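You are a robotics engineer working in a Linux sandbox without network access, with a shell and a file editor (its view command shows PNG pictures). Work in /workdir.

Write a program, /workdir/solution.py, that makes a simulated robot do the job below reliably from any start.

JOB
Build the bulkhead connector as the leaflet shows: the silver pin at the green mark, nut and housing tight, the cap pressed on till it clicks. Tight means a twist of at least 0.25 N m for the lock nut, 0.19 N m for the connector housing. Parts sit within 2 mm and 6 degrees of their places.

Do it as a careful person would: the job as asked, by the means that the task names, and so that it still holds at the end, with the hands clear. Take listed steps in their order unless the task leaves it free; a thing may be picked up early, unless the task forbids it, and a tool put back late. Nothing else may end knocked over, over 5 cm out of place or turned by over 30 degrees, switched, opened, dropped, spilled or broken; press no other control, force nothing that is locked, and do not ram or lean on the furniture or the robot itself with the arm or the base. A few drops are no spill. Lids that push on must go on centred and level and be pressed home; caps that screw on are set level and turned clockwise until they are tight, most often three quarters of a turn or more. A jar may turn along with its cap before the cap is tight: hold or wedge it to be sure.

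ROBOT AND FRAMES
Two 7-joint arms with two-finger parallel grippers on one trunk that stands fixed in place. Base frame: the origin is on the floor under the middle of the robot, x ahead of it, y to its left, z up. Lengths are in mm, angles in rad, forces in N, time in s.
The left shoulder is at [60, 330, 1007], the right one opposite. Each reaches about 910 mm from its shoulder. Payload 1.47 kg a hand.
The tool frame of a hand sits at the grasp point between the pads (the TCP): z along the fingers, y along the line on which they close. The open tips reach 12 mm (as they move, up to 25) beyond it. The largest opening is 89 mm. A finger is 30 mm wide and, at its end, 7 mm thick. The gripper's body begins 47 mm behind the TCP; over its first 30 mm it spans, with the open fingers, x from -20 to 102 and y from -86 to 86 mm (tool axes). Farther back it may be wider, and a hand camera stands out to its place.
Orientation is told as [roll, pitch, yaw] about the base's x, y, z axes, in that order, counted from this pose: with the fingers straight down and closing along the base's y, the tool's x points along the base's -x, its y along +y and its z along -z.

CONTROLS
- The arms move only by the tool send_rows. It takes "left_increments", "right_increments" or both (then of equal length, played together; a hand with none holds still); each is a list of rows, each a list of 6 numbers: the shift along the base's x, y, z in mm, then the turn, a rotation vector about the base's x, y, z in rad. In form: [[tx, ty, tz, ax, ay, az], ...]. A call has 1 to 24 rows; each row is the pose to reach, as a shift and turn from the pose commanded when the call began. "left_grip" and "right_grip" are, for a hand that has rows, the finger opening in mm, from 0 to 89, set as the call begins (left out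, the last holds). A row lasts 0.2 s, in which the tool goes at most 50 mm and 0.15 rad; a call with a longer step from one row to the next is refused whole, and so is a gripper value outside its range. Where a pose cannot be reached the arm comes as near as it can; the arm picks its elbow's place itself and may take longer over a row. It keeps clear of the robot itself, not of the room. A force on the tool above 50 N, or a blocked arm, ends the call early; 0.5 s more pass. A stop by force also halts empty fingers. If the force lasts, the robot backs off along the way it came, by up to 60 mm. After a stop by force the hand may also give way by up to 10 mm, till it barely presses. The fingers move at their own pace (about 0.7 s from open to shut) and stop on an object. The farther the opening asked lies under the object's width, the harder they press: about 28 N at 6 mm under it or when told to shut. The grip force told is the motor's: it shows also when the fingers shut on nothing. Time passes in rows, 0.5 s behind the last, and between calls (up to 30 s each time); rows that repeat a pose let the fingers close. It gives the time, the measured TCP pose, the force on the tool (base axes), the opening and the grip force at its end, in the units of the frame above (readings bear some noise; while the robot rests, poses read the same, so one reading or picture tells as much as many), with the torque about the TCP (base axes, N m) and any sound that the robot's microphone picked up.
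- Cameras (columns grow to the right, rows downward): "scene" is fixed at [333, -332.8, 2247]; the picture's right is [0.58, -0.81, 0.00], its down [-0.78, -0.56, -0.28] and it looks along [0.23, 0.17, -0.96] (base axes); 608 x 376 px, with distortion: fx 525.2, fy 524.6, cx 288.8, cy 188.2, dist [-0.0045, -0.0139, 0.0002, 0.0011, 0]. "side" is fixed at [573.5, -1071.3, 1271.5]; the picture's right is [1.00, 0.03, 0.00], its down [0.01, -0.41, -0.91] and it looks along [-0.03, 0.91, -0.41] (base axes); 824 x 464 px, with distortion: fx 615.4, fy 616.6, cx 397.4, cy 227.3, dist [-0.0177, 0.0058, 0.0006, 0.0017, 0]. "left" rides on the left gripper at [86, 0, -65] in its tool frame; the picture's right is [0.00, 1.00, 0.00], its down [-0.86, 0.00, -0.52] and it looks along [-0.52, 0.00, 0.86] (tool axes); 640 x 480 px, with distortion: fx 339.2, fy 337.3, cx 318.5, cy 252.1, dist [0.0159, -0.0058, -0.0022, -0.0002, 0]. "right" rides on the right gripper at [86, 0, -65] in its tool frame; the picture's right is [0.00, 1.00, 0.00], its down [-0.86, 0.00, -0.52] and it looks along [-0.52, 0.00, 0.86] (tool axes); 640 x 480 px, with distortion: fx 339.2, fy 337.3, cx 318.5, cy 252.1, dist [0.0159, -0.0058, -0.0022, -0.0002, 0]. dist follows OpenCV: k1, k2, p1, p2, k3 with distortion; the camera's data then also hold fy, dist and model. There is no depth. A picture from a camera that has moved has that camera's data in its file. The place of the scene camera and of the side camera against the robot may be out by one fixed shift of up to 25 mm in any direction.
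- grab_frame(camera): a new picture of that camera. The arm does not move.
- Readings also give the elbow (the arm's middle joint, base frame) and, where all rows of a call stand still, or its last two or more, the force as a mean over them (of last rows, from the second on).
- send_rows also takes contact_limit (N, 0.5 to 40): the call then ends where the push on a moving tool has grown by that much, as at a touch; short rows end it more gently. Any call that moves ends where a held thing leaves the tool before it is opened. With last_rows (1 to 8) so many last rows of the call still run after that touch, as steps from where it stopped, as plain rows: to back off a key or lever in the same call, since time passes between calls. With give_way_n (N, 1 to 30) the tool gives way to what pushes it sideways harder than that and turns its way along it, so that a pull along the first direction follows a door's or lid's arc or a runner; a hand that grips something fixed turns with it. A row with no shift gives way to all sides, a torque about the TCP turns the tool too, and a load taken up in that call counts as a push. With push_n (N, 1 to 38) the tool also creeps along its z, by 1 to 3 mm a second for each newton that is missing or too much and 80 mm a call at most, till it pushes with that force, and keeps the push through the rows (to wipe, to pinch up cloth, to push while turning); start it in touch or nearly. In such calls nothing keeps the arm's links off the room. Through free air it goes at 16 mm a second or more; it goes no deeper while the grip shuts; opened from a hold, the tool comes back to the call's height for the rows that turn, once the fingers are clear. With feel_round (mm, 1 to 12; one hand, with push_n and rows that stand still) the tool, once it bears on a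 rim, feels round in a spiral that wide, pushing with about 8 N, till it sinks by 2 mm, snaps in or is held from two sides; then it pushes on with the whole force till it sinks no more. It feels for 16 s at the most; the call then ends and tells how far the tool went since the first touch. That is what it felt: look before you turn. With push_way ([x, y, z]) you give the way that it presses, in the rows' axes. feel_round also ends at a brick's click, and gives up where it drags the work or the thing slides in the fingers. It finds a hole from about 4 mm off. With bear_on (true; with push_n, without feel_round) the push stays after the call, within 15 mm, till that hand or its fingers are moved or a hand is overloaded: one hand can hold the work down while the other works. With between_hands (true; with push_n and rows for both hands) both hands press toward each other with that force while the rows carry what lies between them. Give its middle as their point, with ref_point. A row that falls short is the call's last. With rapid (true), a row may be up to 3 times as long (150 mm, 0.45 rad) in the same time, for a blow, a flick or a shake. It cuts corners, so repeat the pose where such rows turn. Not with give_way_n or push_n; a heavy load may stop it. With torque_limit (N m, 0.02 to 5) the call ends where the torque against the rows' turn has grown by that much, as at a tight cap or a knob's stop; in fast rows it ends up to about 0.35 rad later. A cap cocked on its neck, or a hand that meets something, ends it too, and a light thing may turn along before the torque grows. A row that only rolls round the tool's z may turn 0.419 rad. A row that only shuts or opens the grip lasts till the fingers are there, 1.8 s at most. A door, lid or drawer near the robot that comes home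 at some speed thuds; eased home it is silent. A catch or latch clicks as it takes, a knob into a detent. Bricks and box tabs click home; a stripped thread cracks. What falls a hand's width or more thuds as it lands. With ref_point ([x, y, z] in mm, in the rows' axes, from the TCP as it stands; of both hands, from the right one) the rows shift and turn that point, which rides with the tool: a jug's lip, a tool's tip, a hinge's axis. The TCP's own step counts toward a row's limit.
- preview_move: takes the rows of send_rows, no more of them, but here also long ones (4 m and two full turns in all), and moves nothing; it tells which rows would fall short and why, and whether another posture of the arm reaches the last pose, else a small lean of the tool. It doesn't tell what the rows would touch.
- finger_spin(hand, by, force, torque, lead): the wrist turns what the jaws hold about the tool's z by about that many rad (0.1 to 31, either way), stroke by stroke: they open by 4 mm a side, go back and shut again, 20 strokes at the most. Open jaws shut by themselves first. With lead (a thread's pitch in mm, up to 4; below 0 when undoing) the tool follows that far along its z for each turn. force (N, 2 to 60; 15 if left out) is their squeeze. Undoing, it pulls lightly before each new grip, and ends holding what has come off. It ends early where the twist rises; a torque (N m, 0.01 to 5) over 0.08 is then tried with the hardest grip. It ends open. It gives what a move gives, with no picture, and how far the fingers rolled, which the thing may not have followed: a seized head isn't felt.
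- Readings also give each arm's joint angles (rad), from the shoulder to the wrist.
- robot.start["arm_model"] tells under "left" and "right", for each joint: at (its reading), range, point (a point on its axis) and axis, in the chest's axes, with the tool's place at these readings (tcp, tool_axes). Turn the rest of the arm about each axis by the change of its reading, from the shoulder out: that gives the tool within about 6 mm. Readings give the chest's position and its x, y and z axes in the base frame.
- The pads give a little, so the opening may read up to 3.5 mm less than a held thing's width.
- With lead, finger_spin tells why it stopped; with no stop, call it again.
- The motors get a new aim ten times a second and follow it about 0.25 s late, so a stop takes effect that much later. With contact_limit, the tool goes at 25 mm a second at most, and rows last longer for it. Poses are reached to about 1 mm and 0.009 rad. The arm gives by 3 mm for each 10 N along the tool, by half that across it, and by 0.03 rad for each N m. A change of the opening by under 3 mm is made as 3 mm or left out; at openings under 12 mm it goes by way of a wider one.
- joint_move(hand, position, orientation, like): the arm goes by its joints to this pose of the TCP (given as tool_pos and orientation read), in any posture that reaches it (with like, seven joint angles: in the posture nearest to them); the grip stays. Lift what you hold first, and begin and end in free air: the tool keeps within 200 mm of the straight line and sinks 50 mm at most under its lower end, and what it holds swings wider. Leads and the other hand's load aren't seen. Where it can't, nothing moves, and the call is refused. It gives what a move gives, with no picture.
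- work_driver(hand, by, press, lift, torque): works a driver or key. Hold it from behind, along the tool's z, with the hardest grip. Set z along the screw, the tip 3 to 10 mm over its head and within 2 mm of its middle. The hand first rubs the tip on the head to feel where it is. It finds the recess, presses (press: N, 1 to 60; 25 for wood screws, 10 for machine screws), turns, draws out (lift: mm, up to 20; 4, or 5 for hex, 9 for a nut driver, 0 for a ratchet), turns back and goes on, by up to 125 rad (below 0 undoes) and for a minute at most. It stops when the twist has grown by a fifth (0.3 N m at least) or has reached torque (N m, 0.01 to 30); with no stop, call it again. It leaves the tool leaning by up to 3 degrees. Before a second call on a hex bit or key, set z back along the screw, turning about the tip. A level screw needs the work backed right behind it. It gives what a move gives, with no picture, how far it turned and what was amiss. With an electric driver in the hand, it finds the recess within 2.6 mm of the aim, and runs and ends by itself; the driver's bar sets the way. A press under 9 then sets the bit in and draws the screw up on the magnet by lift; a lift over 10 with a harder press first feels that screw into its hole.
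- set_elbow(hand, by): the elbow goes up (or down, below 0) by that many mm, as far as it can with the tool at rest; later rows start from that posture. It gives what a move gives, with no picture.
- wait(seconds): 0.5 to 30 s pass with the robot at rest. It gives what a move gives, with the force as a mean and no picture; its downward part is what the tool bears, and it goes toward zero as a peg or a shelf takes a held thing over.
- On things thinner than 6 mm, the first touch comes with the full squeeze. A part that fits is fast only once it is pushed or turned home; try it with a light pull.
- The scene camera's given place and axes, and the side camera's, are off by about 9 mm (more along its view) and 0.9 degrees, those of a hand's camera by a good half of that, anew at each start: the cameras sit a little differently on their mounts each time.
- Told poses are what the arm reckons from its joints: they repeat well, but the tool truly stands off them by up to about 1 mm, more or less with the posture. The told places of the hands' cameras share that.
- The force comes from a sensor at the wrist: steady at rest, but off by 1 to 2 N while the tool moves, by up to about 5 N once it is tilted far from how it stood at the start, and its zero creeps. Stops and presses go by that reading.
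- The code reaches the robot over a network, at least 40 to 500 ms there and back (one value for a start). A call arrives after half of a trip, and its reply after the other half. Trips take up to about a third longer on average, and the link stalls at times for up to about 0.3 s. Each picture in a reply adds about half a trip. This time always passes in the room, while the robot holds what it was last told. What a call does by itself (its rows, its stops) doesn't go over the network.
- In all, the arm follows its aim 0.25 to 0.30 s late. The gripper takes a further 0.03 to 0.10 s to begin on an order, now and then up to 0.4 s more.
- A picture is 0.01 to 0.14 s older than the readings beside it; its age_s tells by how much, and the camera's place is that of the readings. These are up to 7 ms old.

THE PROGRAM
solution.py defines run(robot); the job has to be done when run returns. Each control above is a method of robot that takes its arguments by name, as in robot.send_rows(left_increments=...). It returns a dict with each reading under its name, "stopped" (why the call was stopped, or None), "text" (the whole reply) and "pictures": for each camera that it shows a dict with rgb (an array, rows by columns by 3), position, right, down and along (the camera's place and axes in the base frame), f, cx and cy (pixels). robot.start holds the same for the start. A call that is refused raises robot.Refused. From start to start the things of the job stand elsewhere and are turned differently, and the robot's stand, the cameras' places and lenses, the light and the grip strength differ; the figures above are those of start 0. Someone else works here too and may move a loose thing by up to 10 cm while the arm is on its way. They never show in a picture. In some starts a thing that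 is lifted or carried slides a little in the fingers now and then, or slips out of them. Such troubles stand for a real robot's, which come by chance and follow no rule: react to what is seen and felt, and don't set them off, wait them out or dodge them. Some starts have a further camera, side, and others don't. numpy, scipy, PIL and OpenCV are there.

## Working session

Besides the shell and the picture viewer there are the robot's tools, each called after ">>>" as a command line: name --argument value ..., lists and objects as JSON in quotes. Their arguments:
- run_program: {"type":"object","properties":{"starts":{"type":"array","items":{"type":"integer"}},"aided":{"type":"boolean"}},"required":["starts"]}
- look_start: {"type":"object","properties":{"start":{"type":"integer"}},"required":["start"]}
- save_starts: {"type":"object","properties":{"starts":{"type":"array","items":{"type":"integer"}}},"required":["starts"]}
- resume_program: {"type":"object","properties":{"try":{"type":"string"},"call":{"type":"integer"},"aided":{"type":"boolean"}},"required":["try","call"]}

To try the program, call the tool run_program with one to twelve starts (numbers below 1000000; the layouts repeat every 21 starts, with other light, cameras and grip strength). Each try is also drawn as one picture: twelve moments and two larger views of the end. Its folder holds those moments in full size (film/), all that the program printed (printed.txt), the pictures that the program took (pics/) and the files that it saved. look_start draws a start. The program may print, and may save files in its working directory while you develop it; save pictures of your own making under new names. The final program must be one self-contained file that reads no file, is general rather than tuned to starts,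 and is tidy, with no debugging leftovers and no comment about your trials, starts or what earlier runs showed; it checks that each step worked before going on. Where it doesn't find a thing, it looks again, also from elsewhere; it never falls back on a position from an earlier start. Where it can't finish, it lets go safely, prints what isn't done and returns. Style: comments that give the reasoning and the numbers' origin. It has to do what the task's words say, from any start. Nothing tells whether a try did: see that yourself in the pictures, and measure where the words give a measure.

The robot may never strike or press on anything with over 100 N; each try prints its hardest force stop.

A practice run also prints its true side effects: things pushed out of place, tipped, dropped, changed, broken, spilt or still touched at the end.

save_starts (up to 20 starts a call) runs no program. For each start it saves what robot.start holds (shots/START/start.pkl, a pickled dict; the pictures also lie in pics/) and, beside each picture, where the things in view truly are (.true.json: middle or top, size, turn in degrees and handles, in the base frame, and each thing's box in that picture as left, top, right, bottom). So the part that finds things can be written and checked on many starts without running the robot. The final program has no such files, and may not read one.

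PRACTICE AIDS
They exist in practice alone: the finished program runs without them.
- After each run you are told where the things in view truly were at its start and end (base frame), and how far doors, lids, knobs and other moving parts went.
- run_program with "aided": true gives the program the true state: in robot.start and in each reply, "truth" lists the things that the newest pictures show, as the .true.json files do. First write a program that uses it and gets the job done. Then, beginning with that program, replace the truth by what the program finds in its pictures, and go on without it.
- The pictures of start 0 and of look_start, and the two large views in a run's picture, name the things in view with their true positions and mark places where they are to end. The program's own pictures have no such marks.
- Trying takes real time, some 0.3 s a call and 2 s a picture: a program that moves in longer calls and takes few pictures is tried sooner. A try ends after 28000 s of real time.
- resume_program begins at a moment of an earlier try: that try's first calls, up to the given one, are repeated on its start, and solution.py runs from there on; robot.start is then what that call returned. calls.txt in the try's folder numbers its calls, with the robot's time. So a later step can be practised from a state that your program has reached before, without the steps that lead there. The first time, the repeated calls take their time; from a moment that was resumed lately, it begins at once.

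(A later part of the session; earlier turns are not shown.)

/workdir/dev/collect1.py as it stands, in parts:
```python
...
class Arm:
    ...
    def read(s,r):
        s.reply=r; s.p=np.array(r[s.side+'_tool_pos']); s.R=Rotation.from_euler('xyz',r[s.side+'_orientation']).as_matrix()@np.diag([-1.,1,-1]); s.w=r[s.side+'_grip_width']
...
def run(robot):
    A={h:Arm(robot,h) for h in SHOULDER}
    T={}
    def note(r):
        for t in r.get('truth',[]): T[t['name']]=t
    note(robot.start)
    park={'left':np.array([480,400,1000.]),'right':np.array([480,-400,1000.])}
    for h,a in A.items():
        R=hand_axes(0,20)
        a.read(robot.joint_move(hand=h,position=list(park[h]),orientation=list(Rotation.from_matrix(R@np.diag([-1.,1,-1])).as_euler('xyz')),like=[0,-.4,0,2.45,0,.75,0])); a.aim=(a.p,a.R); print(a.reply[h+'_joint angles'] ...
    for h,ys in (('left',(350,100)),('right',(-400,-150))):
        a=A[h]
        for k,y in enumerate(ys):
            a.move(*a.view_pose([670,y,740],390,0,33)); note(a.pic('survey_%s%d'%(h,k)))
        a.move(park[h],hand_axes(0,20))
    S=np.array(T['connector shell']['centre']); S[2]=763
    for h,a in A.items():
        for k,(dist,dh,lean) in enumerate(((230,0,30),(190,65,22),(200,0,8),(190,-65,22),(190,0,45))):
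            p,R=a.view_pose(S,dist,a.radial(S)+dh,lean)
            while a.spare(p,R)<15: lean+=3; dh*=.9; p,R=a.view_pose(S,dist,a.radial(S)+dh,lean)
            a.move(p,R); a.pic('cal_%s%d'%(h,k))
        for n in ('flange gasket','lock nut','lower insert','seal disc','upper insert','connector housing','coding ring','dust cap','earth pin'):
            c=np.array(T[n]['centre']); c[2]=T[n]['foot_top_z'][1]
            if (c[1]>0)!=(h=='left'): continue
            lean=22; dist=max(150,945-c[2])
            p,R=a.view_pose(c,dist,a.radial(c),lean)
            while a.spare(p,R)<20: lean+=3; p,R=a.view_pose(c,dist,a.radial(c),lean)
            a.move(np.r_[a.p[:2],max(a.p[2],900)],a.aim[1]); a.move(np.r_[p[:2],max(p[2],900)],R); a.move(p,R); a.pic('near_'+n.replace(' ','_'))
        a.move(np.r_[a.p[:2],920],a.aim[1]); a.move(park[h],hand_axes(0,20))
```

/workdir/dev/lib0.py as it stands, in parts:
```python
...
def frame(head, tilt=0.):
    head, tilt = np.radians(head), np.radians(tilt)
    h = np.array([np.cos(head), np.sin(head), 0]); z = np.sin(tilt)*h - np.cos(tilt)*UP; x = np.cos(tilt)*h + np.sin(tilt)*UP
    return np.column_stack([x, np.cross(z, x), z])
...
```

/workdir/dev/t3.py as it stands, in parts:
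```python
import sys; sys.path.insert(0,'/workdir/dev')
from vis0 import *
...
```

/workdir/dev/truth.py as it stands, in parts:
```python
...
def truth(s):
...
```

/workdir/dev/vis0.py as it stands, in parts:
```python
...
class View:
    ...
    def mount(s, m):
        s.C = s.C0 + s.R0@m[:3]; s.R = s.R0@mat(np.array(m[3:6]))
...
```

>>> run_program --starts '[1,5,3,4,11,19,20]' --aided true

```text
start 1: the program ran to its end; ended at 129 s after 72 calls; force stops 0; side effects: none; picture: runs/020_start1/film.png
truly, at the start (base frame, mm): flange gasket middle [665.0, 170.0, 756.0], turned -90.0 degrees; lower insert middle [779.0, -163.0, 755.0], turned -126.0 degrees; earth pin middle [685.0, -185.0, 787.0], turned -90.0 degrees; contact pin middle [685.0, -221.0, 785.0], turned -90.0 degrees; contact pin middle [645.0, -149.0, 785.0], turned -90.0 degrees; contact pin middle [645.0, -185.0, 785.0], turned -90.0 degrees; contact pin middle [645.0, -221.0, 785.0], turned -90.0 degrees; contact pin middle [685.0, -149.0, 785.0], turned -90.0 degrees; seal disc middle [760.0, 288.0, 744.0], turned 100.0 degrees; upper insert middle [550.0, 60.0, 747.0], turned -60.0 degrees; coding ring middle [548.0, -124.0, 745.0], turned -133.0 degrees; lock nut middle [633.0, 273.0, 745.0], turned -5.0 degrees; connector housing middle [844.0, -8.0, 770.0], turned -170.0 degrees; dust cap middle [676.0, -301.0, 747.0], turned -96.0 degrees; connector shell middle [665.0, 0.0, 763.0], turned -90.0 degrees
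truly, at the end (base frame, mm): flange gasket middle [665.0, 170.0, 756.0], turned -90.0 degrees; lower insert middle [779.0, -163.0, 755.0], turned -126.0 degrees; earth pin middle [685.0, -185.0, 787.0], turned -90.0 degrees; contact pin middle [685.0, -221.0, 785.0], turned -90.0 degrees; contact pin middle [645.0, -149.0, 785.0], turned -90.0 degrees; contact pin middle [645.0, -185.0, 785.0], turned -90.0 degrees; contact pin middle [645.0, -221.0, 785.0], turned -90.0 degrees; contact pin middle [685.0, -149.0, 785.0], turned -90.0 degrees; seal disc middle [760.0, 288.0, 744.0], turned 100.0 degrees; upper insert middle [550.0, 60.0, 747.0], turned -60.0 degrees; coding ring middle [548.0, -124.0, 745.0], turned -133.0 degrees; lock nut middle [633.0, 273.0, 745.0], turned -5.0 degrees; connector housing middle [844.0, -8.0, 770.0], turned -170.0 degrees; dust cap middle [676.0, -301.0, 747.0], turned -96.0 degrees
[-0.031, -0.414, -0.148, 2.461, 0.003, 0.745, -0.178] [ 480.   400.3 1000.1] 3.7
[-0.038, -0.41, -0.143, 2.459, 0.01, 0.745, -0.185] [ 480.4 -400.2  999.7] 7.0

start 5: the program ran to its end; ended at 131 s after 79 calls; force stops 0; side effects: none; picture: runs/020_start5/film.png
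truly, at the start (base frame, mm): flange gasket middle [665.0, 270.0, 756.0], turned -90.0 degrees; lower insert middle [835.0, 65.0, 755.0], turned 175.0 degrees; earth pin middle [685.0, -85.0, 787.0], turned -90.0 degrees; contact pin middle [685.0, -121.0, 785.0], turned -90.0 degrees; contact pin middle [645.0, -49.0, 785.0], turned -90.0 degrees; contact pin middle [645.0, -85.0, 785.0], turned -90.0 degrees; contact pin middle [645.0, -121.0, 785.0], turned -90.0 degrees; contact pin middle [685.0, -49.0, 785.0], turned -90.0 degrees; seal disc middle [561.0, 158.0, 744.0], turned -150.0 degrees; upper insert middle [766.0, 373.0, 747.0], turned -109.0 degrees; coding ring middle [750.0, 116.0, 745.0], turned 75.0 degrees; lock nut middle [655.0, 401.0, 745.0], turned -131.0 degrees; connector housing middle [779.0, -28.0, 770.0], turned -64.0 degrees; dust cap middle [794.0, -125.0, 747.0], turned 71.0 degrees; connector shell middle [665.0, 100.0, 763.0], turned -90.0 degrees
truly, at the end (base frame, mm): flange gasket middle [665.0, 270.0, 756.0], turned -90.0 degrees; lower insert middle [835.0, 65.0, 755.0], turned 175.0 degrees; earth pin middle [685.0, -85.0, 787.0], turned -90.0 degrees; contact pin middle [685.0, -121.0, 785.0], turned -90.0 degrees; contact pin middle [645.0, -49.0, 785.0], turned -90.0 degrees; contact pin middle [645.0, -85.0, 785.0], turned -90.0 degrees; contact pin middle [645.0, -121.0, 785.0], turned -90.0 degrees; contact pin middle [685.0, -49.0, 785.0], turned -90.0 degrees; seal disc middle [561.0, 158.0, 744.0], turned -150.0 degrees; upper insert middle [766.0, 373.0, 747.0], turned -109.0 degrees; coding ring middle [750.0, 116.0, 745.0], turned 75.0 degrees; lock nut middle [655.0, 401.0, 745.0], turned -131.0 degrees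; connector housing middle [779.0, -28.0, 770.0], turned -64.0 degrees; dust cap middle [794.0, -125.0, 747.0], turned 71.0 degrees; connector shell middle [665.0, 100.0, 763.0], turned -90.0 degrees
[-0.042, -0.41, -0.141, 2.459, 0.012, 0.747, -0.19] [ 480.4  400.4 1000.2] 3.7
[-0.049, -0.414, -0.133, 2.461, 0.017, 0.749, -0.192] [ 479.7 -400.1 1000.3] 7.3
OFF left 184.51644223110404 [804.82611239  75.31752286 900.        ] 
OFF left 188.39954518067293 [804.82611239  75.31752286 848.75182395] 
OFF left 37.23591079339332 [740.96794809 371.47538494 900.        ] 
OFF left 53.00930380956551 [740.96794809 371.47538494 850.09901119] 
OFF left 196.01715206134057 [726.65340171 123.24082904 900.        ] , 1.0]]
OFF left 151.67157060992218 [726.65340171 123.24082904 850.04837514] 
OFF left 21.010711553871754 [716.9 270.4 920. ]

start 3: the program ran to its end; ended at 125 s after 72 calls; force stops 0; side effects: none; picture: runs/020_start3/film.png
truly, at the start (base frame, mm): flange gasket middle [665.0, 170.0, 756.0], turned -90.0 degrees; lower insert middle [718.0, 298.0, 755.0], turned 21.0 degrees; earth pin middle [685.0, -185.0, 787.0], turned -90.0 degrees; contact pin middle [685.0, -221.0, 785.0], turned -90.0 degrees; contact pin middle [645.0, -149.0, 785.0], turned -90.0 degrees; contact pin middle [645.0, -185.0, 785.0], turned -90.0 degrees; contact pin middle [645.0, -221.0, 785.0], turned -90.0 degrees; contact pin middle [685.0, -149.0, 785.0], turned -90.0 degrees; seal disc middle [564.0, 43.0, 744.0], turned 153.0 degrees; upper insert middle [707.0, 96.0, 747.0], turned -152.0 degrees; coding ring middle [799.0, -182.0, 745.0], turned -84.0 degrees; lock nut middle [562.0, 253.0, 745.0], turned -35.0 degrees; connector housing middle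 [807.0, 20.0, 770.0], turned -111.0 degrees; dust cap middle [694.0, -354.0, 747.0], turned -5.0 degrees; connector shell middle [665.0, 0.0, 763.0], turned -90.0 degrees
truly, at the end (base frame, mm): flange gasket middle [665.0, 170.0, 756.0], turned -90.0 degrees; lower insert middle [718.0, 298.0, 755.0], turned 21.0 degrees; earth pin middle [685.0, -185.0, 787.0], turned -90.0 degrees; contact pin middle [685.0, -221.0, 785.0], turned -90.0 degrees; contact pin middle [645.0, -149.0, 785.0], turned -90.0 degrees; contact pin middle [645.0, -185.0, 785.0], turned -90.0 degrees; contact pin middle [645.0, -221.0, 785.0], turned -90.0 degrees; contact pin middle [685.0, -149.0, 785.0], turned -90.0 degrees; seal disc middle [564.0, 43.0, 744.0], turned 153.0 degrees; upper insert middle [707.0, 96.0, 747.0], turned -152.0 degrees; coding ring middle [799.0, -182.0, 745.0], turned -84.0 degrees; lock nut middle [562.0, 253.0, 745.0], turned -35.0 degrees; connector housing middle [807.0, 20.0, 770.0], turned -111.0 degrees; dust cap middle [694.0, -354.0, 747.0], turned -5.0 degrees
[-0.04, -0.412, -0.141, 2.463, 0.012, 0.742, -0.185] [480.2 400.4 999.5] 3.5
[-0.037, -0.414, -0.147, 2.463, 0.01, 0.742, -0.187] [ 479.9 -400.6 1000.1] 7.2

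start 4: the program ran to its end; ended at 121 s after 72 calls; force stops 0; side effects: none; picture: runs/020_start4/film.png
truly, at the start (base frame, mm): flange gasket middle [660.0, 171.0, 756.0], turned -89.0 degrees; lower insert middle [773.0, 36.0, 755.0], turned 72.0 degrees; earth pin middle [685.0, -185.0, 787.0], turned -90.0 degrees; contact pin middle [685.0, -221.0, 785.0], turned -90.0 degrees; contact pin middle [645.0, -149.0, 785.0], turned -90.0 degrees; contact pin middle [645.0, -185.0, 785.0], turned -90.0 degrees; contact pin middle [645.0, -221.0, 785.0], turned -90.0 degrees; contact pin middle [685.0, -149.0, 785.0], turned -90.0 degrees; seal disc middle [593.0, 364.0, 744.0], turned -142.0 degrees; upper insert middle [770.0, 236.0, 747.0], turned 140.0 degrees; coding ring middle [565.0, -120.0, 745.0], turned 17.0 degrees; lock nut middle [574.0, 174.0, 745.0], turned -61.0 degrees; connector housing middle [775.0, -174.0, 770.0], turned 172.0 degrees; dust cap middle [610.0, -408.0, 747.0], turned -126.0 degrees; connector shell middle [665.0, 0.0, 763.0], turned -90.0 degrees
truly, at the end (base frame, mm): flange gasket middle [660.0, 171.0, 756.0], turned -89.0 degrees; lower insert middle [773.0, 36.0, 755.0], turned 72.0 degrees; earth pin middle [685.0, -185.0, 787.0], turned -90.0 degrees; contact pin middle [685.0, -221.0, 785.0], turned -90.0 degrees; contact pin middle [645.0, -149.0, 785.0], turned -90.0 degrees; contact pin middle [645.0, -185.0, 785.0], turned -90.0 degrees; contact pin middle [645.0, -221.0, 785.0], turned -90.0 degrees; contact pin middle [685.0, -149.0, 785.0], turned -90.0 degrees; seal disc middle [593.0, 364.0, 744.0], turned -142.0 degrees; upper insert middle [770.0, 236.0, 747.0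], turned 140.0 degrees; coding ring middle [565.0, -120.0, 745.0], turned 17.0 degrees; lock nut middle [574.0, 174.0, 745.0], turned -61.0 degrees; connector housing middle [775.0, -174.0, 770.0], turned 172.0 degrees; dust cap middle [610.0, -408.0, 747.0], turned -126.0 degrees
[-0.026, -0.415, -0.154, 2.464, 0.003, 0.744, -0.18] [479.7 400.2 999.8] 3.5
[-0.037, -0.412, -0.143, 2.463, 0.002, 0.744, -0.175] [ 480.3 -400.6  999.8] 6.9

start 11: the program ran to its end; ended at 129 s after 72 calls; force stops 0; side effects: none; picture: runs/020_start11/film.png
truly, at the start (base frame, mm): flange gasket middle [662.0, 172.0, 756.0], turned -93.0 degrees; lower insert middle [798.0, 46.0, 755.0], turned -55.0 degrees; earth pin middle [685.0, -185.0, 787.0], turned -90.0 degrees; contact pin middle [685.0, -221.0, 785.0], turned -90.0 degrees; contact pin middle [645.0, -149.0, 785.0], turned -90.0 degrees; contact pin middle [645.0, -185.0, 785.0], turned -90.0 degrees; contact pin middle [645.0, -221.0, 785.0], turned -90.0 degrees; contact pin middle [685.0, -149.0, 785.0], turned -90.0 degrees; seal disc middle [547.0, 270.0, 744.0], turned 108.0 degrees; upper insert middle [666.0, 289.0, 747.0], turned -172.0 degrees; coding ring middle [822.0, -159.0, 745.0], turned -105.0 degrees; lock nut middle [566.0, 157.0, 745.0], turned 64.0 degrees; connector housing middle [786.0, -56.0, 770.0], turned 146.0 degrees; dust cap middle [735.0, -319.0, 747.0], turned -122.0 degrees; connector shell middle [665.0, 0.0, 763.0], turned -90.0 degrees
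truly, at the end (base frame, mm): flange gasket middle [662.0, 172.0, 756.0], turned -93.0 degrees; lower insert middle [798.0, 46.0, 755.0], turned -55.0 degrees; earth pin middle [685.0, -185.0, 787.0], turned -90.0 degrees; contact pin middle [685.0, -221.0, 785.0], turned -90.0 degrees; contact pin middle [645.0, -149.0, 785.0], turned -90.0 degrees; contact pin middle [645.0, -185.0, 785.0], turned -90.0 degrees; contact pin middle [645.0, -221.0, 785.0], turned -90.0 degrees; contact pin middle [685.0, -149.0, 785.0], turned -90.0 degrees; seal disc middle [547.0, 270.0, 744.0], turned 108.0 degrees; upper insert middle [666.0, 289.0, 747.0], turned -172.0 degrees; coding ring middle [822.0, -159.0, 745.0], turned -105.0 degrees; lock nut middle [566.0, 157.0, 745.0], turned 64.0 degrees; connector housing middle [786.0, -56.0, 770.0], turned 146.0 degrees; dust cap middle [735.0, -319.0, 747.0], turned -122.0 degrees
[-0.042, -0.412, -0.138, 2.461, 0.005, 0.744, -0.18] [480.1 400.5 999.8] 3.5
[-0.077, -0.414, -0.105, 2.464, 0.026, 0.742, -0.197] [ 479.7 -400.2  999.7] 7.2

start 19: the program ran to its end; ended at 128 s after 76 calls; force stops 0; side effects: none; picture: runs/020_start19/film.png
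truly, at the start (base frame, mm): flange gasket middle [665.0, 270.0, 756.0], turned -90.0 degrees; lower insert middle [803.0, 274.0, 755.0], turned -130.0 degrees; earth pin middle [685.0, -85.0, 787.0], turned -90.0 degrees; contact pin middle [685.0, -121.0, 785.0], turned -90.0 degrees; contact pin middle [645.0, -49.0, 785.0], turned -90.0 degrees; contact pin middle [645.0, -85.0, 785.0], turned -90.0 degrees; contact pin middle [645.0, -121.0, 785.0], turned -90.0 degrees; contact pin middle [685.0, -49.0, 785.0], turned -90.0 degrees; seal disc middle [723.0, 396.0, 744.0], turned 143.0 degrees; upper insert middle [566.0, 265.0, 747.0], turned -149.0 degrees; coding ring middle [577.0, 36.0, 745.0], turned -8.0 degrees; lock nut middle [612.0, 398.0, 745.0], turned 76.0 degrees; connector housing middle [804.0, 20.0, 770.0], turned -73.0 degrees; dust cap middle [830.0, -136.0, 747.0], turned 7.0 degrees; connector shell middle [665.0, 100.0, 763.0], turned -90.0 degrees
truly, at the end (base frame, mm): flange gasket middle [665.0, 270.0, 756.0], turned -90.0 degrees; lower insert middle [803.0, 274.0, 755.0], turned -130.0 degrees; earth pin middle [685.0, -85.0, 787.0], turned -90.0 degrees; contact pin middle [685.0, -121.0, 785.0], turned -90.0 degrees; contact pin middle [645.0, -49.0, 785.0], turned -90.0 degrees; contact pin middle [645.0, -85.0, 785.0], turned -90.0 degrees; contact pin middle [645.0, -121.0, 785.0], turned -90.0 degrees; contact pin middle [685.0, -49.0, 785.0], turned -90.0 degrees; seal disc middle [723.0, 396.0, 744.0], turned 143.0 degrees; upper insert middle [566.0, 265.0, 747.0], turned -149.0 degrees; coding ring middle [577.0, 36.0, 745.0], turned -8.0 degrees; lock nut middle [612.0, 398.0, 745.0], turned 76.0 degrees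; connector housing middle [804.0, 20.0, 770.0], turned -73.0 degrees; dust cap middle [830.0, -136.0, 747.0], turned 7.0 degrees; connector shell middle [665.0, 100.0, 763.0], turned -90.0 degrees
[-0.035, -0.414, -0.147, 2.461, 0.007, 0.747, -0.182] [ 479.9  400.5 1000.4] 3.3
[-0.014, -0.415, -0.162, 2.466, -0.012, 0.74, -0.169] [ 479.9 -399.4  999.5] 7.1
OFF left 70.55570448312344 [775.30237673 276.08757322 900.        ] 
OFF left 84.27472098046644 [775.30237673 276.08757322 850.31421438] 
OFF left 128.55057466849607 [774.84483545  32.14798523 900.        ] 
OFF left 135.50371374773613 [774.84483545  32.14798523 855.61803067]

start 20: the program ran to its end; ended at 131 s after 72 calls; force stops 0; side effects: none; picture: runs/020_start20/film.png
truly, at the start (base frame, mm): flange gasket middle [665.0, 70.0, 756.0], turned -90.0 degrees; lower insert middle [894.0, 84.0, 755.0], turned -4.0 degrees; earth pin middle [685.0, -285.0, 787.0], turned -90.0 degrees; contact pin middle [685.0, -321.0, 785.0], turned -90.0 degrees; contact pin middle [645.0, -249.0, 785.0], turned -90.0 degrees; contact pin middle [645.0, -285.0, 785.0], turned -90.0 degrees; contact pin middle [645.0, -321.0, 785.0], turned -90.0 degrees; contact pin middle [685.0, -249.0, 785.0], turned -90.0 degrees; seal disc middle [790.0, -43.0, 744.0], turned 123.0 degrees; upper insert middle [748.0, 260.0, 747.0], turned -128.0 degrees; coding ring middle [567.0, -203.0, 745.0], turned 12.0 degrees; lock nut middle [590.0, 171.0, 745.0], turned 28.0 degrees; connector housing middle [783.0, -229.0, 770.0], turned -66.0 degrees; dust cap middle [729.0, -392.0, 747.0], turned -49.0 degrees; connector shell middle [665.0, -100.0, 763.0], turned -90.0 degrees
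truly, at the end (base frame, mm): flange gasket middle [665.0, 70.0, 756.0], turned -90.0 degrees; lower insert middle [894.0, 84.0, 755.0], turned -4.0 degrees; earth pin middle [685.0, -285.0, 787.0], turned -90.0 degrees; contact pin middle [685.0, -321.0, 785.0], turned -90.0 degrees; contact pin middle [645.0, -249.0, 785.0], turned -90.0 degrees; contact pin middle [645.0, -285.0, 785.0], turned -90.0 degrees; contact pin middle [645.0, -321.0, 785.0], turned -90.0 degrees; contact pin middle [685.0, -249.0, 785.0], turned -90.0 degrees; seal disc middle [790.0, -43.0, 744.0], turned 123.0 degrees; upper insert middle [748.0, 260.0, 747.0], turned -128.0 degrees; coding ring middle [567.0, -203.0, 745.0], turned 12.0 degrees; lock nut middle [590.0, 171.0, 745.0], turned 28.0 degrees; connector housing middle [783.0, -229.0, 770.0], turned -66.0 degrees; dust cap middle [729.0, -392.0, 747.0], turned -49.0 degrees; connector shell middle [665.0, -100.0, 763.0], turned -90.0 degrees
[-0.047, -0.41, -0.133, 2.461, 0.01, 0.745, -0.182] [480.  400.2 999.7] 3.6
[-0.019, -0.414, -0.161, 2.461, -0.003, 0.745, -0.176] [ 480.4 -400.1 1000.1] 7.3
```

```bash
cd /workdir; python - <<'EOF'
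import pickle
for f in ['020_start5/near_lock_nut','020_start5/near_lower_insert','020_start5/near_seal_disc','020_start5/near_upper_insert','020_start19/near_lock_nut','020_start19/near_lower_insert','020_start19/near_connector_housing']:
    r=pickle.load(open(f'runs/{f}.pkl','rb')); print(f); print([l for l in r['state']['text'].split('\n') if not l.startswith(('right','chest','left_ft','left_mom','left_grip'))])
EOF
sed -n 25,45p runs/020_start5/calls.txt
```

```text
020_start5/near_lock_nut
['time: 56.0', 'left_tool_pos: [630.2, 398.0, 849.5]', 'left_orientation: [0.002, 0.386, -3.016]', 'left_joint angles: [-0.644, 0.798, 0.913, 1.545, 2.203, -0.82, -2.452]', 'left_elbow: [270.1, 436.0, 1189.1]', "left joints allow a turn about the tool's z of: [0.698, -6.109]"]
020_start5/near_lower_insert
['time: 63.5', 'left_tool_pos: [715.7, 234.1, 896.9]', 'left_orientation: [0.004, 0.41, 3.038]', 'left_mean force: [0.97, -0.2, -0.4]', 'left_joint angles: [0.0, 1.251, 1.105, 0.44, 2.007, -1.279, -2.843]', 'left_elbow: [346.1, 283.1, 1077.0]']
020_start5/near_seal_disc
['time: 68.9', 'left_tool_pos: [537.0, 166.2, 850.1]', 'left_orientation: [0.002, 0.38, 2.817]', 'left_joint angles: [-0.48, 0.702, 1.194, 1.943, 2.021, -0.791, -2.189]', 'left_elbow: [263.0, 381.0, 1217.9]', "left joints allow a turn about the tool's z of: [0.873, -6.109]"]
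020_start5/near_upper_insert
['time: 76.8', 'left_tool_pos: [716.9, 349.1, 892.2]', 'left_orientation: [0.004, 0.386, -3.119]', 'left_mean force: [0.81, -0.05, -0.34]', 'left_joint angles: [-0.257, 1.293, 1.382, 0.559, 1.758, -1.34, -2.819]', 'left_elbow: [348.1, 352.0, 1078.1]']
020_start19/near_lock_nut
['time: 54.9', 'left_tool_pos: [588.3, 394.5, 849.5]', 'left_orientation: [-0.002, 0.386, -3.023]', 'left_joint angles: [-0.721, 0.641, 0.913, 1.775, 2.251, -0.71, -2.407]', 'left_elbow: [238.0, 430.9, 1222.9]', "left joints allow a turn about the tool's z of: [0.873, -6.109]"]
020_start19/near_lower_insert
['time: 62.0', 'left_tool_pos: [716.0, 311.9, 898.2]', 'left_orientation: [-0.005, 0.386, 3.126]', 'left_mean force: [0.34, -0.09, 0.58]', 'left_joint angles: [-0.147, 1.269, 1.253, 0.473, 1.871, -1.332, -2.845]', 'left_elbow: [349.1, 321.9, 1078.9]']
020_start19/near_connector_housing
['time: 80.0', 'left_tool_pos: [684.1, 122.8, 899.1]', 'left_orientation: [0.003, 0.391, 2.852]', 'left_mean force: [0.41, 0.3, 0.61]', 'left_joint angles: [0.12, 1.288, 1.377, 0.513, 1.749, -1.353, -2.8]', 'left_elbow: [336.1, 245.0, 1078.9]']
25 50.7 s send_rows
26 50.8 s grab_frame
27 52.4 s send_rows
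28 54.5 s send_rows
29 56.0 s send_rows
30 56.1 s grab_frame
31 57.6 s send_rows
32 60.3 s send_rows
33 61.5 s wait
34 62.4 s send_rows
35 63.5 s wait
36 63.6 s grab_frame
37 65.0 s send_rows
38 67.5 s send_rows
39 68.9 s send_rows
40 69.1 s grab_frame
41 70.6 s send_rows
42 73.5 s send_rows
43 74.6 s wait
44 75.7 s send_rows
45 76.8 s wait
```

```bash
cd /workdir; cat > dev/pk.py <<'EOF'
import sys,pickle,cv2,numpy as np
def load(f):
    r=pickle.load(open(f,'rb')); return list(r['pictures'].values())[0]['rgb']
if __name__=='__main__':
    import argparse
    a=argparse.ArgumentParser(); a.add_argument('files',nargs='+'); a.add_argument('-c',type=int,default=3); a.add_argument('-s',type=float,default=1); a.add_argument('--crop',type=int,nargs=4); a=a.parse_args()
    ims=[]
    for f in a.files:
        im=load(f)[...,::-1]
        if a.crop: im=im[a.crop[1]:a.crop[3],a.crop[0]:a.crop[2]]
        im=cv2.resize(np.ascontiguousarray(im),None,fx=a.s,fy=a.s,interpolation=cv2.INTER_CUBIC); cv2.putText(im,f[-34:-4],(4,14),0,.45,(0,255,255),1); ims.append(im)
    while len(ims)%a.c: ims.append(ims[0]*0)
    cv2.imwrite('/workdir/pics/m.png',np.vstack([np.hstack(ims[i:i+a.c]) for i in range(0,len(ims),a.c)]))
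EOF
python dev/pk.py runs/020_start20/survey_{left0,left1,right1,right0}.pkl runs/020_start20/cal_left{0,1}.pkl
```

```text
(no output)
```

View /workdir/pics/m.png

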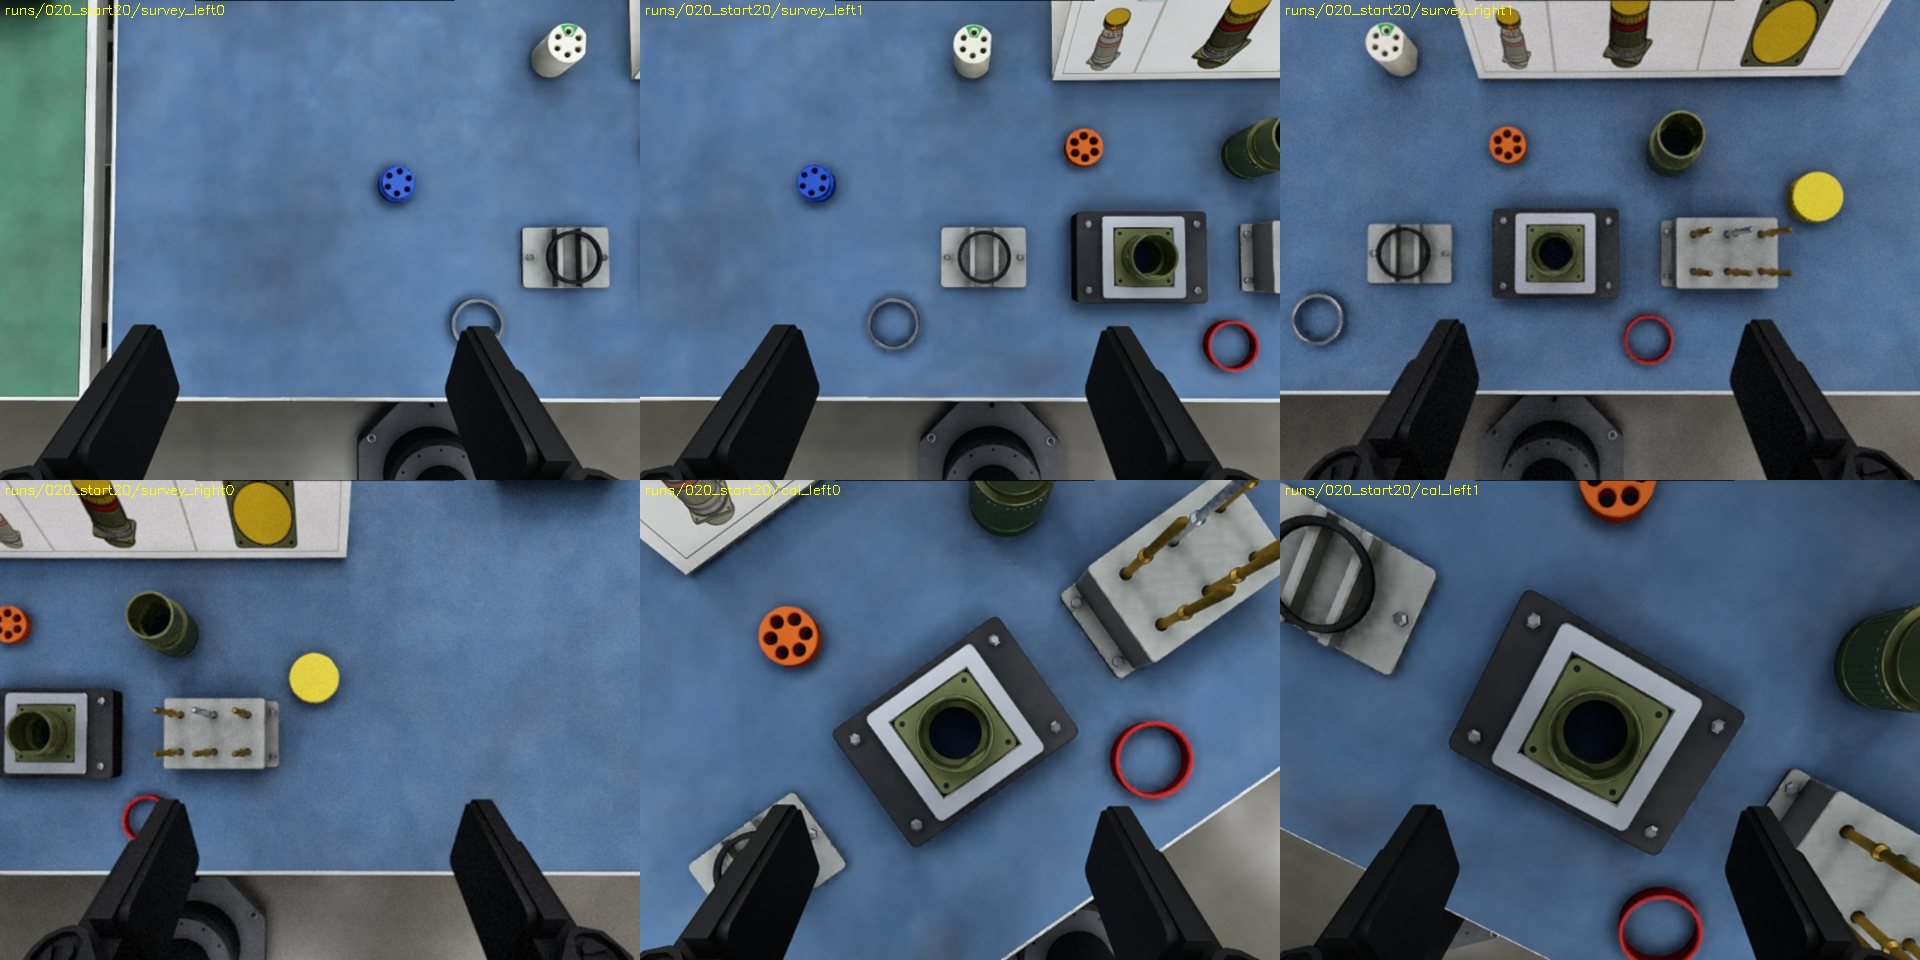

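```bash
cd /workdir; cat > src/a_base.py <<'EOF'
import itertools
from dataclasses import dataclass, field

import cv2
import numpy as np
from scipy import ndimage
from scipy.optimize import least_squares
from scipy.spatial.transform import Rotation

# ---------------------------------------------------------------------------------------------
# Geometry helpers. Lengths are in mm; headings, leans and yaws are in degrees.
# ---------------------------------------------------------------------------------------------

UP = np.array([0.0, 0.0, 1.0])


def rot(vector):
    return Rotation.from_rotvec(vector).as_matrix()


def rotvec(matrix):
    return Rotation.from_matrix(matrix).as_rotvec()


def spin(angle):
    """The turn by so many degrees about the vertical."""
    return rot(np.radians(angle) * UP)


def level(heading):
    """The horizontal unit vector that points to this heading."""
    return spin(heading)[:, 0]


def heading_of(vector):
    return np.degrees(np.arctan2(vector[1], vector[0]))


def wrap(angle, period=360.0):
    return (angle + period / 2) % period - period / 2


def unit(vectors):
    return vectors / (np.linalg.norm(vectors, axis=-1, keepdims=True) + 1e-12)


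def span(low, high, step):
    """Evenly spaced values from low to high, both included, at most a step apart."""
    return np.linspace(low, high, int(np.ceil((high - low) / step - 1e-9)) + 1)


def lattice(xs, ys, zs):
    return np.array(list(itertools.product(xs, ys, zs)), float)


@dataclass
class Pose:
    """A place and the axes (columns) of a thing; a @ b is b given in a's frame."""
    at: np.ndarray
    axes: np.ndarray = field(default_factory=lambda: np.eye(3))

    def __matmul__(self, other):
        return Pose(self.apply(other.at), self.axes @ other.axes)

    def apply(self, points):
        return np.asarray(points, float) @ self.axes.T + self.at

    def inverse(self):
        return Pose(-self.at @ self.axes, self.axes.T)

    def shifted(self, by):
        return Pose(self.at + by, self.axes)

    def toward(self, other, share):
        turn = rotvec(other.axes @ self.axes.T)
        return Pose(self.at + share * (other.at - self.at), rot(share * turn) @ self.axes)

    def angle_to(self, other):
        return np.degrees(np.linalg.norm(rotvec(other.axes @ self.axes.T)))

    @property
    def yaw(self):
        return heading_of(self.axes[:, 0])

    @property
    def tilt(self):
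        return np.degrees(np.arccos(np.clip(self.axes[2, 2], -1, 1)))


# ---------------------------------------------------------------------------------------------
# The hand
# ---------------------------------------------------------------------------------------------

WIDE_OPEN = 89.0
PAD = 15.0  # half the width of a finger
# The hand camera in the tool frame (right, down, along), as the robot's description gives it.
CAMERA = Pose(np.array([86.0, 0.0, -65.0]), rot([0, -0.543, 0]) @ spin(90))
# A finger's thickness and half width at some distances behind its tip, read off the hand
# camera's pictures; the last row is the knuckle, which makes the stated 86 mm when wide open.
FINGER = np.array([[0, 7, 15], [14, 7, 15], [15, 13, 15], [36, 15, 16], [60, 41, 20]], float)


def hand_axes(heading, lean):
    """Tool axes with the camera toward the heading and the fingers leaning that way."""
    return spin(heading) @ rot([0, -np.radians(lean), 0]) @ np.diag([1.0, -1.0, -1.0])


def tip_reach(opening):
    """How far the tips stand out beyond the TCP: they swing on 55 mm links from 12 to 25 mm."""
    return np.sqrt(55.0 ** 2 - (opening / 2 - 8.94) ** 2) - 30.04


def finger_points(opening, side, step=6.0):
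    """Points on the edges and the outer face of one finger, in the tool frame."""
    points = []
    for back in span(0, FINGER[-1, 0], step):
        thick, half = (np.interp(back, FINGER[:, 0], FINGER[:, k]) for k in (1, 2))
        points.append(lattice(span(-half, half, step), side * (opening / 2 + span(0, thick, 8)),
                              [tip_reach(opening) - back]))
    return np.vstack(points)


def hand_points(opening):
    """Points on fingers, knuckles, camera and wrist, in the tool frame."""
    knuckle = max(opening / 2 + 41, 60)
    wrist = [48 * level(a) - z * UP for a in range(0, 360, 15) for z in span(80, 260, 15)]
    return np.vstack([finger_points(opening, 1), finger_points(opening, -1),
                      lattice([-20, 0, 20], span(-knuckle, knuckle, 10), [-47, -62, -77]),
                      lattice(span(20, 102, 10), span(-30, 30, 10), [-47, -90]), wrist])
EOF
cat > src/b_view.py <<'EOF'


# ---------------------------------------------------------------------------------------------
# Pictures
# ---------------------------------------------------------------------------------------------

MAT = np.array([80.0, 115.0, 160.0])  # every picture is rescaled so that the mat has this colour


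class View:
    """A hand camera's picture, with the pose of the tool that took it."""

    def __init__(self, picture, tool, opening, mount):
        self.tool, self.opening, self.mount = tool, opening, mount
        self.lens = np.array([[picture["f"], 0, picture["cx"]],
                              [0, picture.get("fy", picture["f"]), picture["cy"]], [0, 0, 1]])
        self.distortion = np.array(picture.get("dist", np.zeros(5)), float)
        rgb = np.asarray(picture["rgb"], np.float32)
        red, green, blue = np.moveaxis(cv2.blur(rgb, (5, 5))[::4, ::4], 2, 0)
        bluish = (blue > 1.3 * red) & (blue > 1.1 * green) & (green > 1.1 * red) & (blue > 50)
        mat = np.median(rgb[::4, ::4][bluish], axis=0) if bluish.mean() > 0.03 else MAT
        self.rgb = rgb * (MAT / mat).astype(np.float32)
        self.size = np.array(rgb.shape[1::-1])
        self.free = self._not_fingers()

    @property
    def camera(self):
        return self.tool @ self.mount

    def _not_fingers(self):
        free = np.ones(self.rgb.shape[:2], np.uint8)
        for side in (1, -1):
            outline = self.project(self.tool.apply(finger_points(self.opening, side)))
            cv2.fillConvexPoly(free, cv2.convexHull(outline.astype(np.int32)), 0)
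        return cv2.erode(free, np.ones((5, 5), np.uint8))

    def project(self, points):
        camera = self.camera
        local = (points - camera.at) @ camera.axes
        depth = np.maximum(local[..., 2], 1.0)
        x, y = local[..., 0] / depth, local[..., 1] / depth
        k1, k2, p1, p2, k3 = self.distortion
        r2 = np.minimum(x * x + y * y, 2.5)  # the lens model only holds inside the picture
        bulge = 1 + r2 * (k1 + r2 * (k2 + r2 * k3))
        xd = x * bulge + 2 * p1 * x * y + p2 * (r2 + 2 * x * x)
        yd = y * bulge + p1 * (r2 + 2 * y * y) + 2 * p2 * x * y
        return np.stack([xd, yd], -1) * np.diag(self.lens)[:2] + self.lens[:2, 2]

    def inside(self, pixels, margin=3):
        return np.all((pixels > margin) & (pixels < self.size - 1 - margin), axis=-1)

    def sample(self, image, pixels):
        """The image's values at these pixels, interpolated."""
        rows = np.clip(pixels, -9, 9999).reshape(-1, pixels.shape[-2], 2).astype(np.float32)
        values = cv2.remap(image, rows, None, cv2.INTER_LINEAR, borderMode=cv2.BORDER_REPLICATE)
        return values.reshape(pixels.shape[:-1] + image.shape[2:])

    def shows(self, points):
        """Which points lie in the picture and clear of the fingers."""
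        pixels = self.project(points)
        return self.inside(pixels) & (self.sample(self.free, pixels) > 0)

    def colours(self, points):
        return self.sample(self.rgb, self.project(points))

    def shade(self, weights, blur):
        """The picture as one weighted sum of red, green and blue."""
        return cv2.GaussianBlur(self.rgb @ np.array(weights, np.float32), (0, 0), blur)
EOF
cat > dev/off.py <<'EOF'
import sys,glob,pickle,os,time
sys.path.insert(0,'/workdir/dev')
def _load():
    src=''.join(open(f).read() for f in sorted(glob.glob('/workdir/src/[a-y]_*.py')))
    open('/tmp/sol.py','w').write(src); exec(compile(src,'/tmp/sol.py','exec'),globals())
_load()
np.set_printoptions(precision=2,suppress=True,linewidth=180)
def tool_of(st,h): return Pose(np.array(st[h+'_tool_pos']),Rotation.from_euler('xyz',st[h+'_orientation']).as_matrix()@np.diag([-1.,1,-1]))
def view(f,mount=None):
    r=pickle.load(open(f,'rb')); h=list(r['pictures'])[0]; st=r['state']
    m=mount[h] if isinstance(mount,dict) else mount
    v=View(r['pictures'][h],tool_of(st,h),st[h+'_grip_width'],m or CAMERA); v.r=r; v.side=h; v.truth={t['name']:t for t in r.get('truth',[])}; v.file=f
    return v
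def show(ims,cols=3,scale=1,out='/workdir/pics/m.png'):
    ims=[np.clip(i,0,255).astype(np.uint8) for i in ims]; ims=[np.dstack([i]*3) if i.ndim==2 else i for i in ims]
    if scale!=1: ims=[cv2.resize(i,None,fx=scale,fy=scale,interpolation=cv2.INTER_AREA if scale<1 else cv2.INTER_CUBIC) for i in ims]
    H=max(i.shape[0] for i in ims); W=max(i.shape[1] for i in ims); rows=(len(ims)+cols-1)//cols
    o=np.zeros((rows*H,cols*W,3),np.uint8)
    for k,i in enumerate(ims): o[(k//cols)*H:(k//cols)*H+i.shape[0],(k%cols)*W:(k%cols)*W+i.shape[1]]=i
    cv2.imwrite(out,o[...,::-1])
RUNS={2:'runs/019_start2',**{s:f'runs/020_start{s}' for s in (1,3,4,5,11,19,20)}}
EOF
python - <<'EOF'
import sys; sys.path.insert(0,'/workdir/dev')
from off import *
print(CAMERA.axes.T, hand_axes(0,20))
pts={'flange gasket':(27,4),'lock nut':(26.6,9),'lower insert':(3,31),'seal disc':(3,9),'upper insert':(3,14),'connector housing':(22.6,60),'coding ring':(25.8,10),'dust cap':(3,15)}
for s,d in RUNS.items():
    v=view(d+'/cal_left0.pkl'); p=v.r['pictures']['left']
    print(s,'told cam in tool',(v.tool.inverse()@Pose(p['position'],np.column_stack([p['right'],p['down'],p['along']]))).at,p['f'],p['cx'],p['dist'][:2])
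ims=[]
for n in list(pts)+['earth pin']:
    for s,d in RUNS.items():
        v=view(d+'/near_'+n.replace(' ','_')+'.pkl'); t=v.truth.get(n)
        if t is None: ims.append(np.zeros((200,200,3))); continue
        u=v.project(np.array([t['centre']],float))[0].astype(int)
        ims.append(cv2.getRectSubPix(np.clip(v.rgb,0,255).astype(np.uint8),(200,200),tuple(map(float,u))))
show(ims,8)
EOF
```

```text
[[ 0.    1.    0.  ]
 [-0.86  0.   -0.52]
 [-0.52  0.    0.86]] [[ 0.94  0.    0.34]
 [ 0.   -1.    0.  ]
 [ 0.34  0.   -0.94]]
2 told cam in tool [ 85.02   0.   -63.83] 339.2 318.5 [ 0.02 -0.01]
1 told cam in tool [ 86.38   0.15 -63.37] 339.2 318.5 [ 0.02 -0.01]
3 told cam in tool [ 85.49  -0.6  -63.51] 339.2 318.5 [ 0.02 -0.01]
4 told cam in tool [ 85.81   0.49 -63.65] 339.2 318.5 [ 0.02 -0.01]
5 told cam in tool [ 85.68   0.63 -63.21] 339.2 318.5 [ 0.02 -0.01]
11 told cam in tool [ 85.3   -0.44 -63.97] 339.2 318.5 [ 0.02 -0.01]
19 told cam in tool [ 85.86  -0.59 -63.44] 339.2 318.5 [ 0.02 -0.01]
20 told cam in tool [ 86.27  -0.06 -63.33] 339.2 318.5 [ 0.02 -0.01]
```

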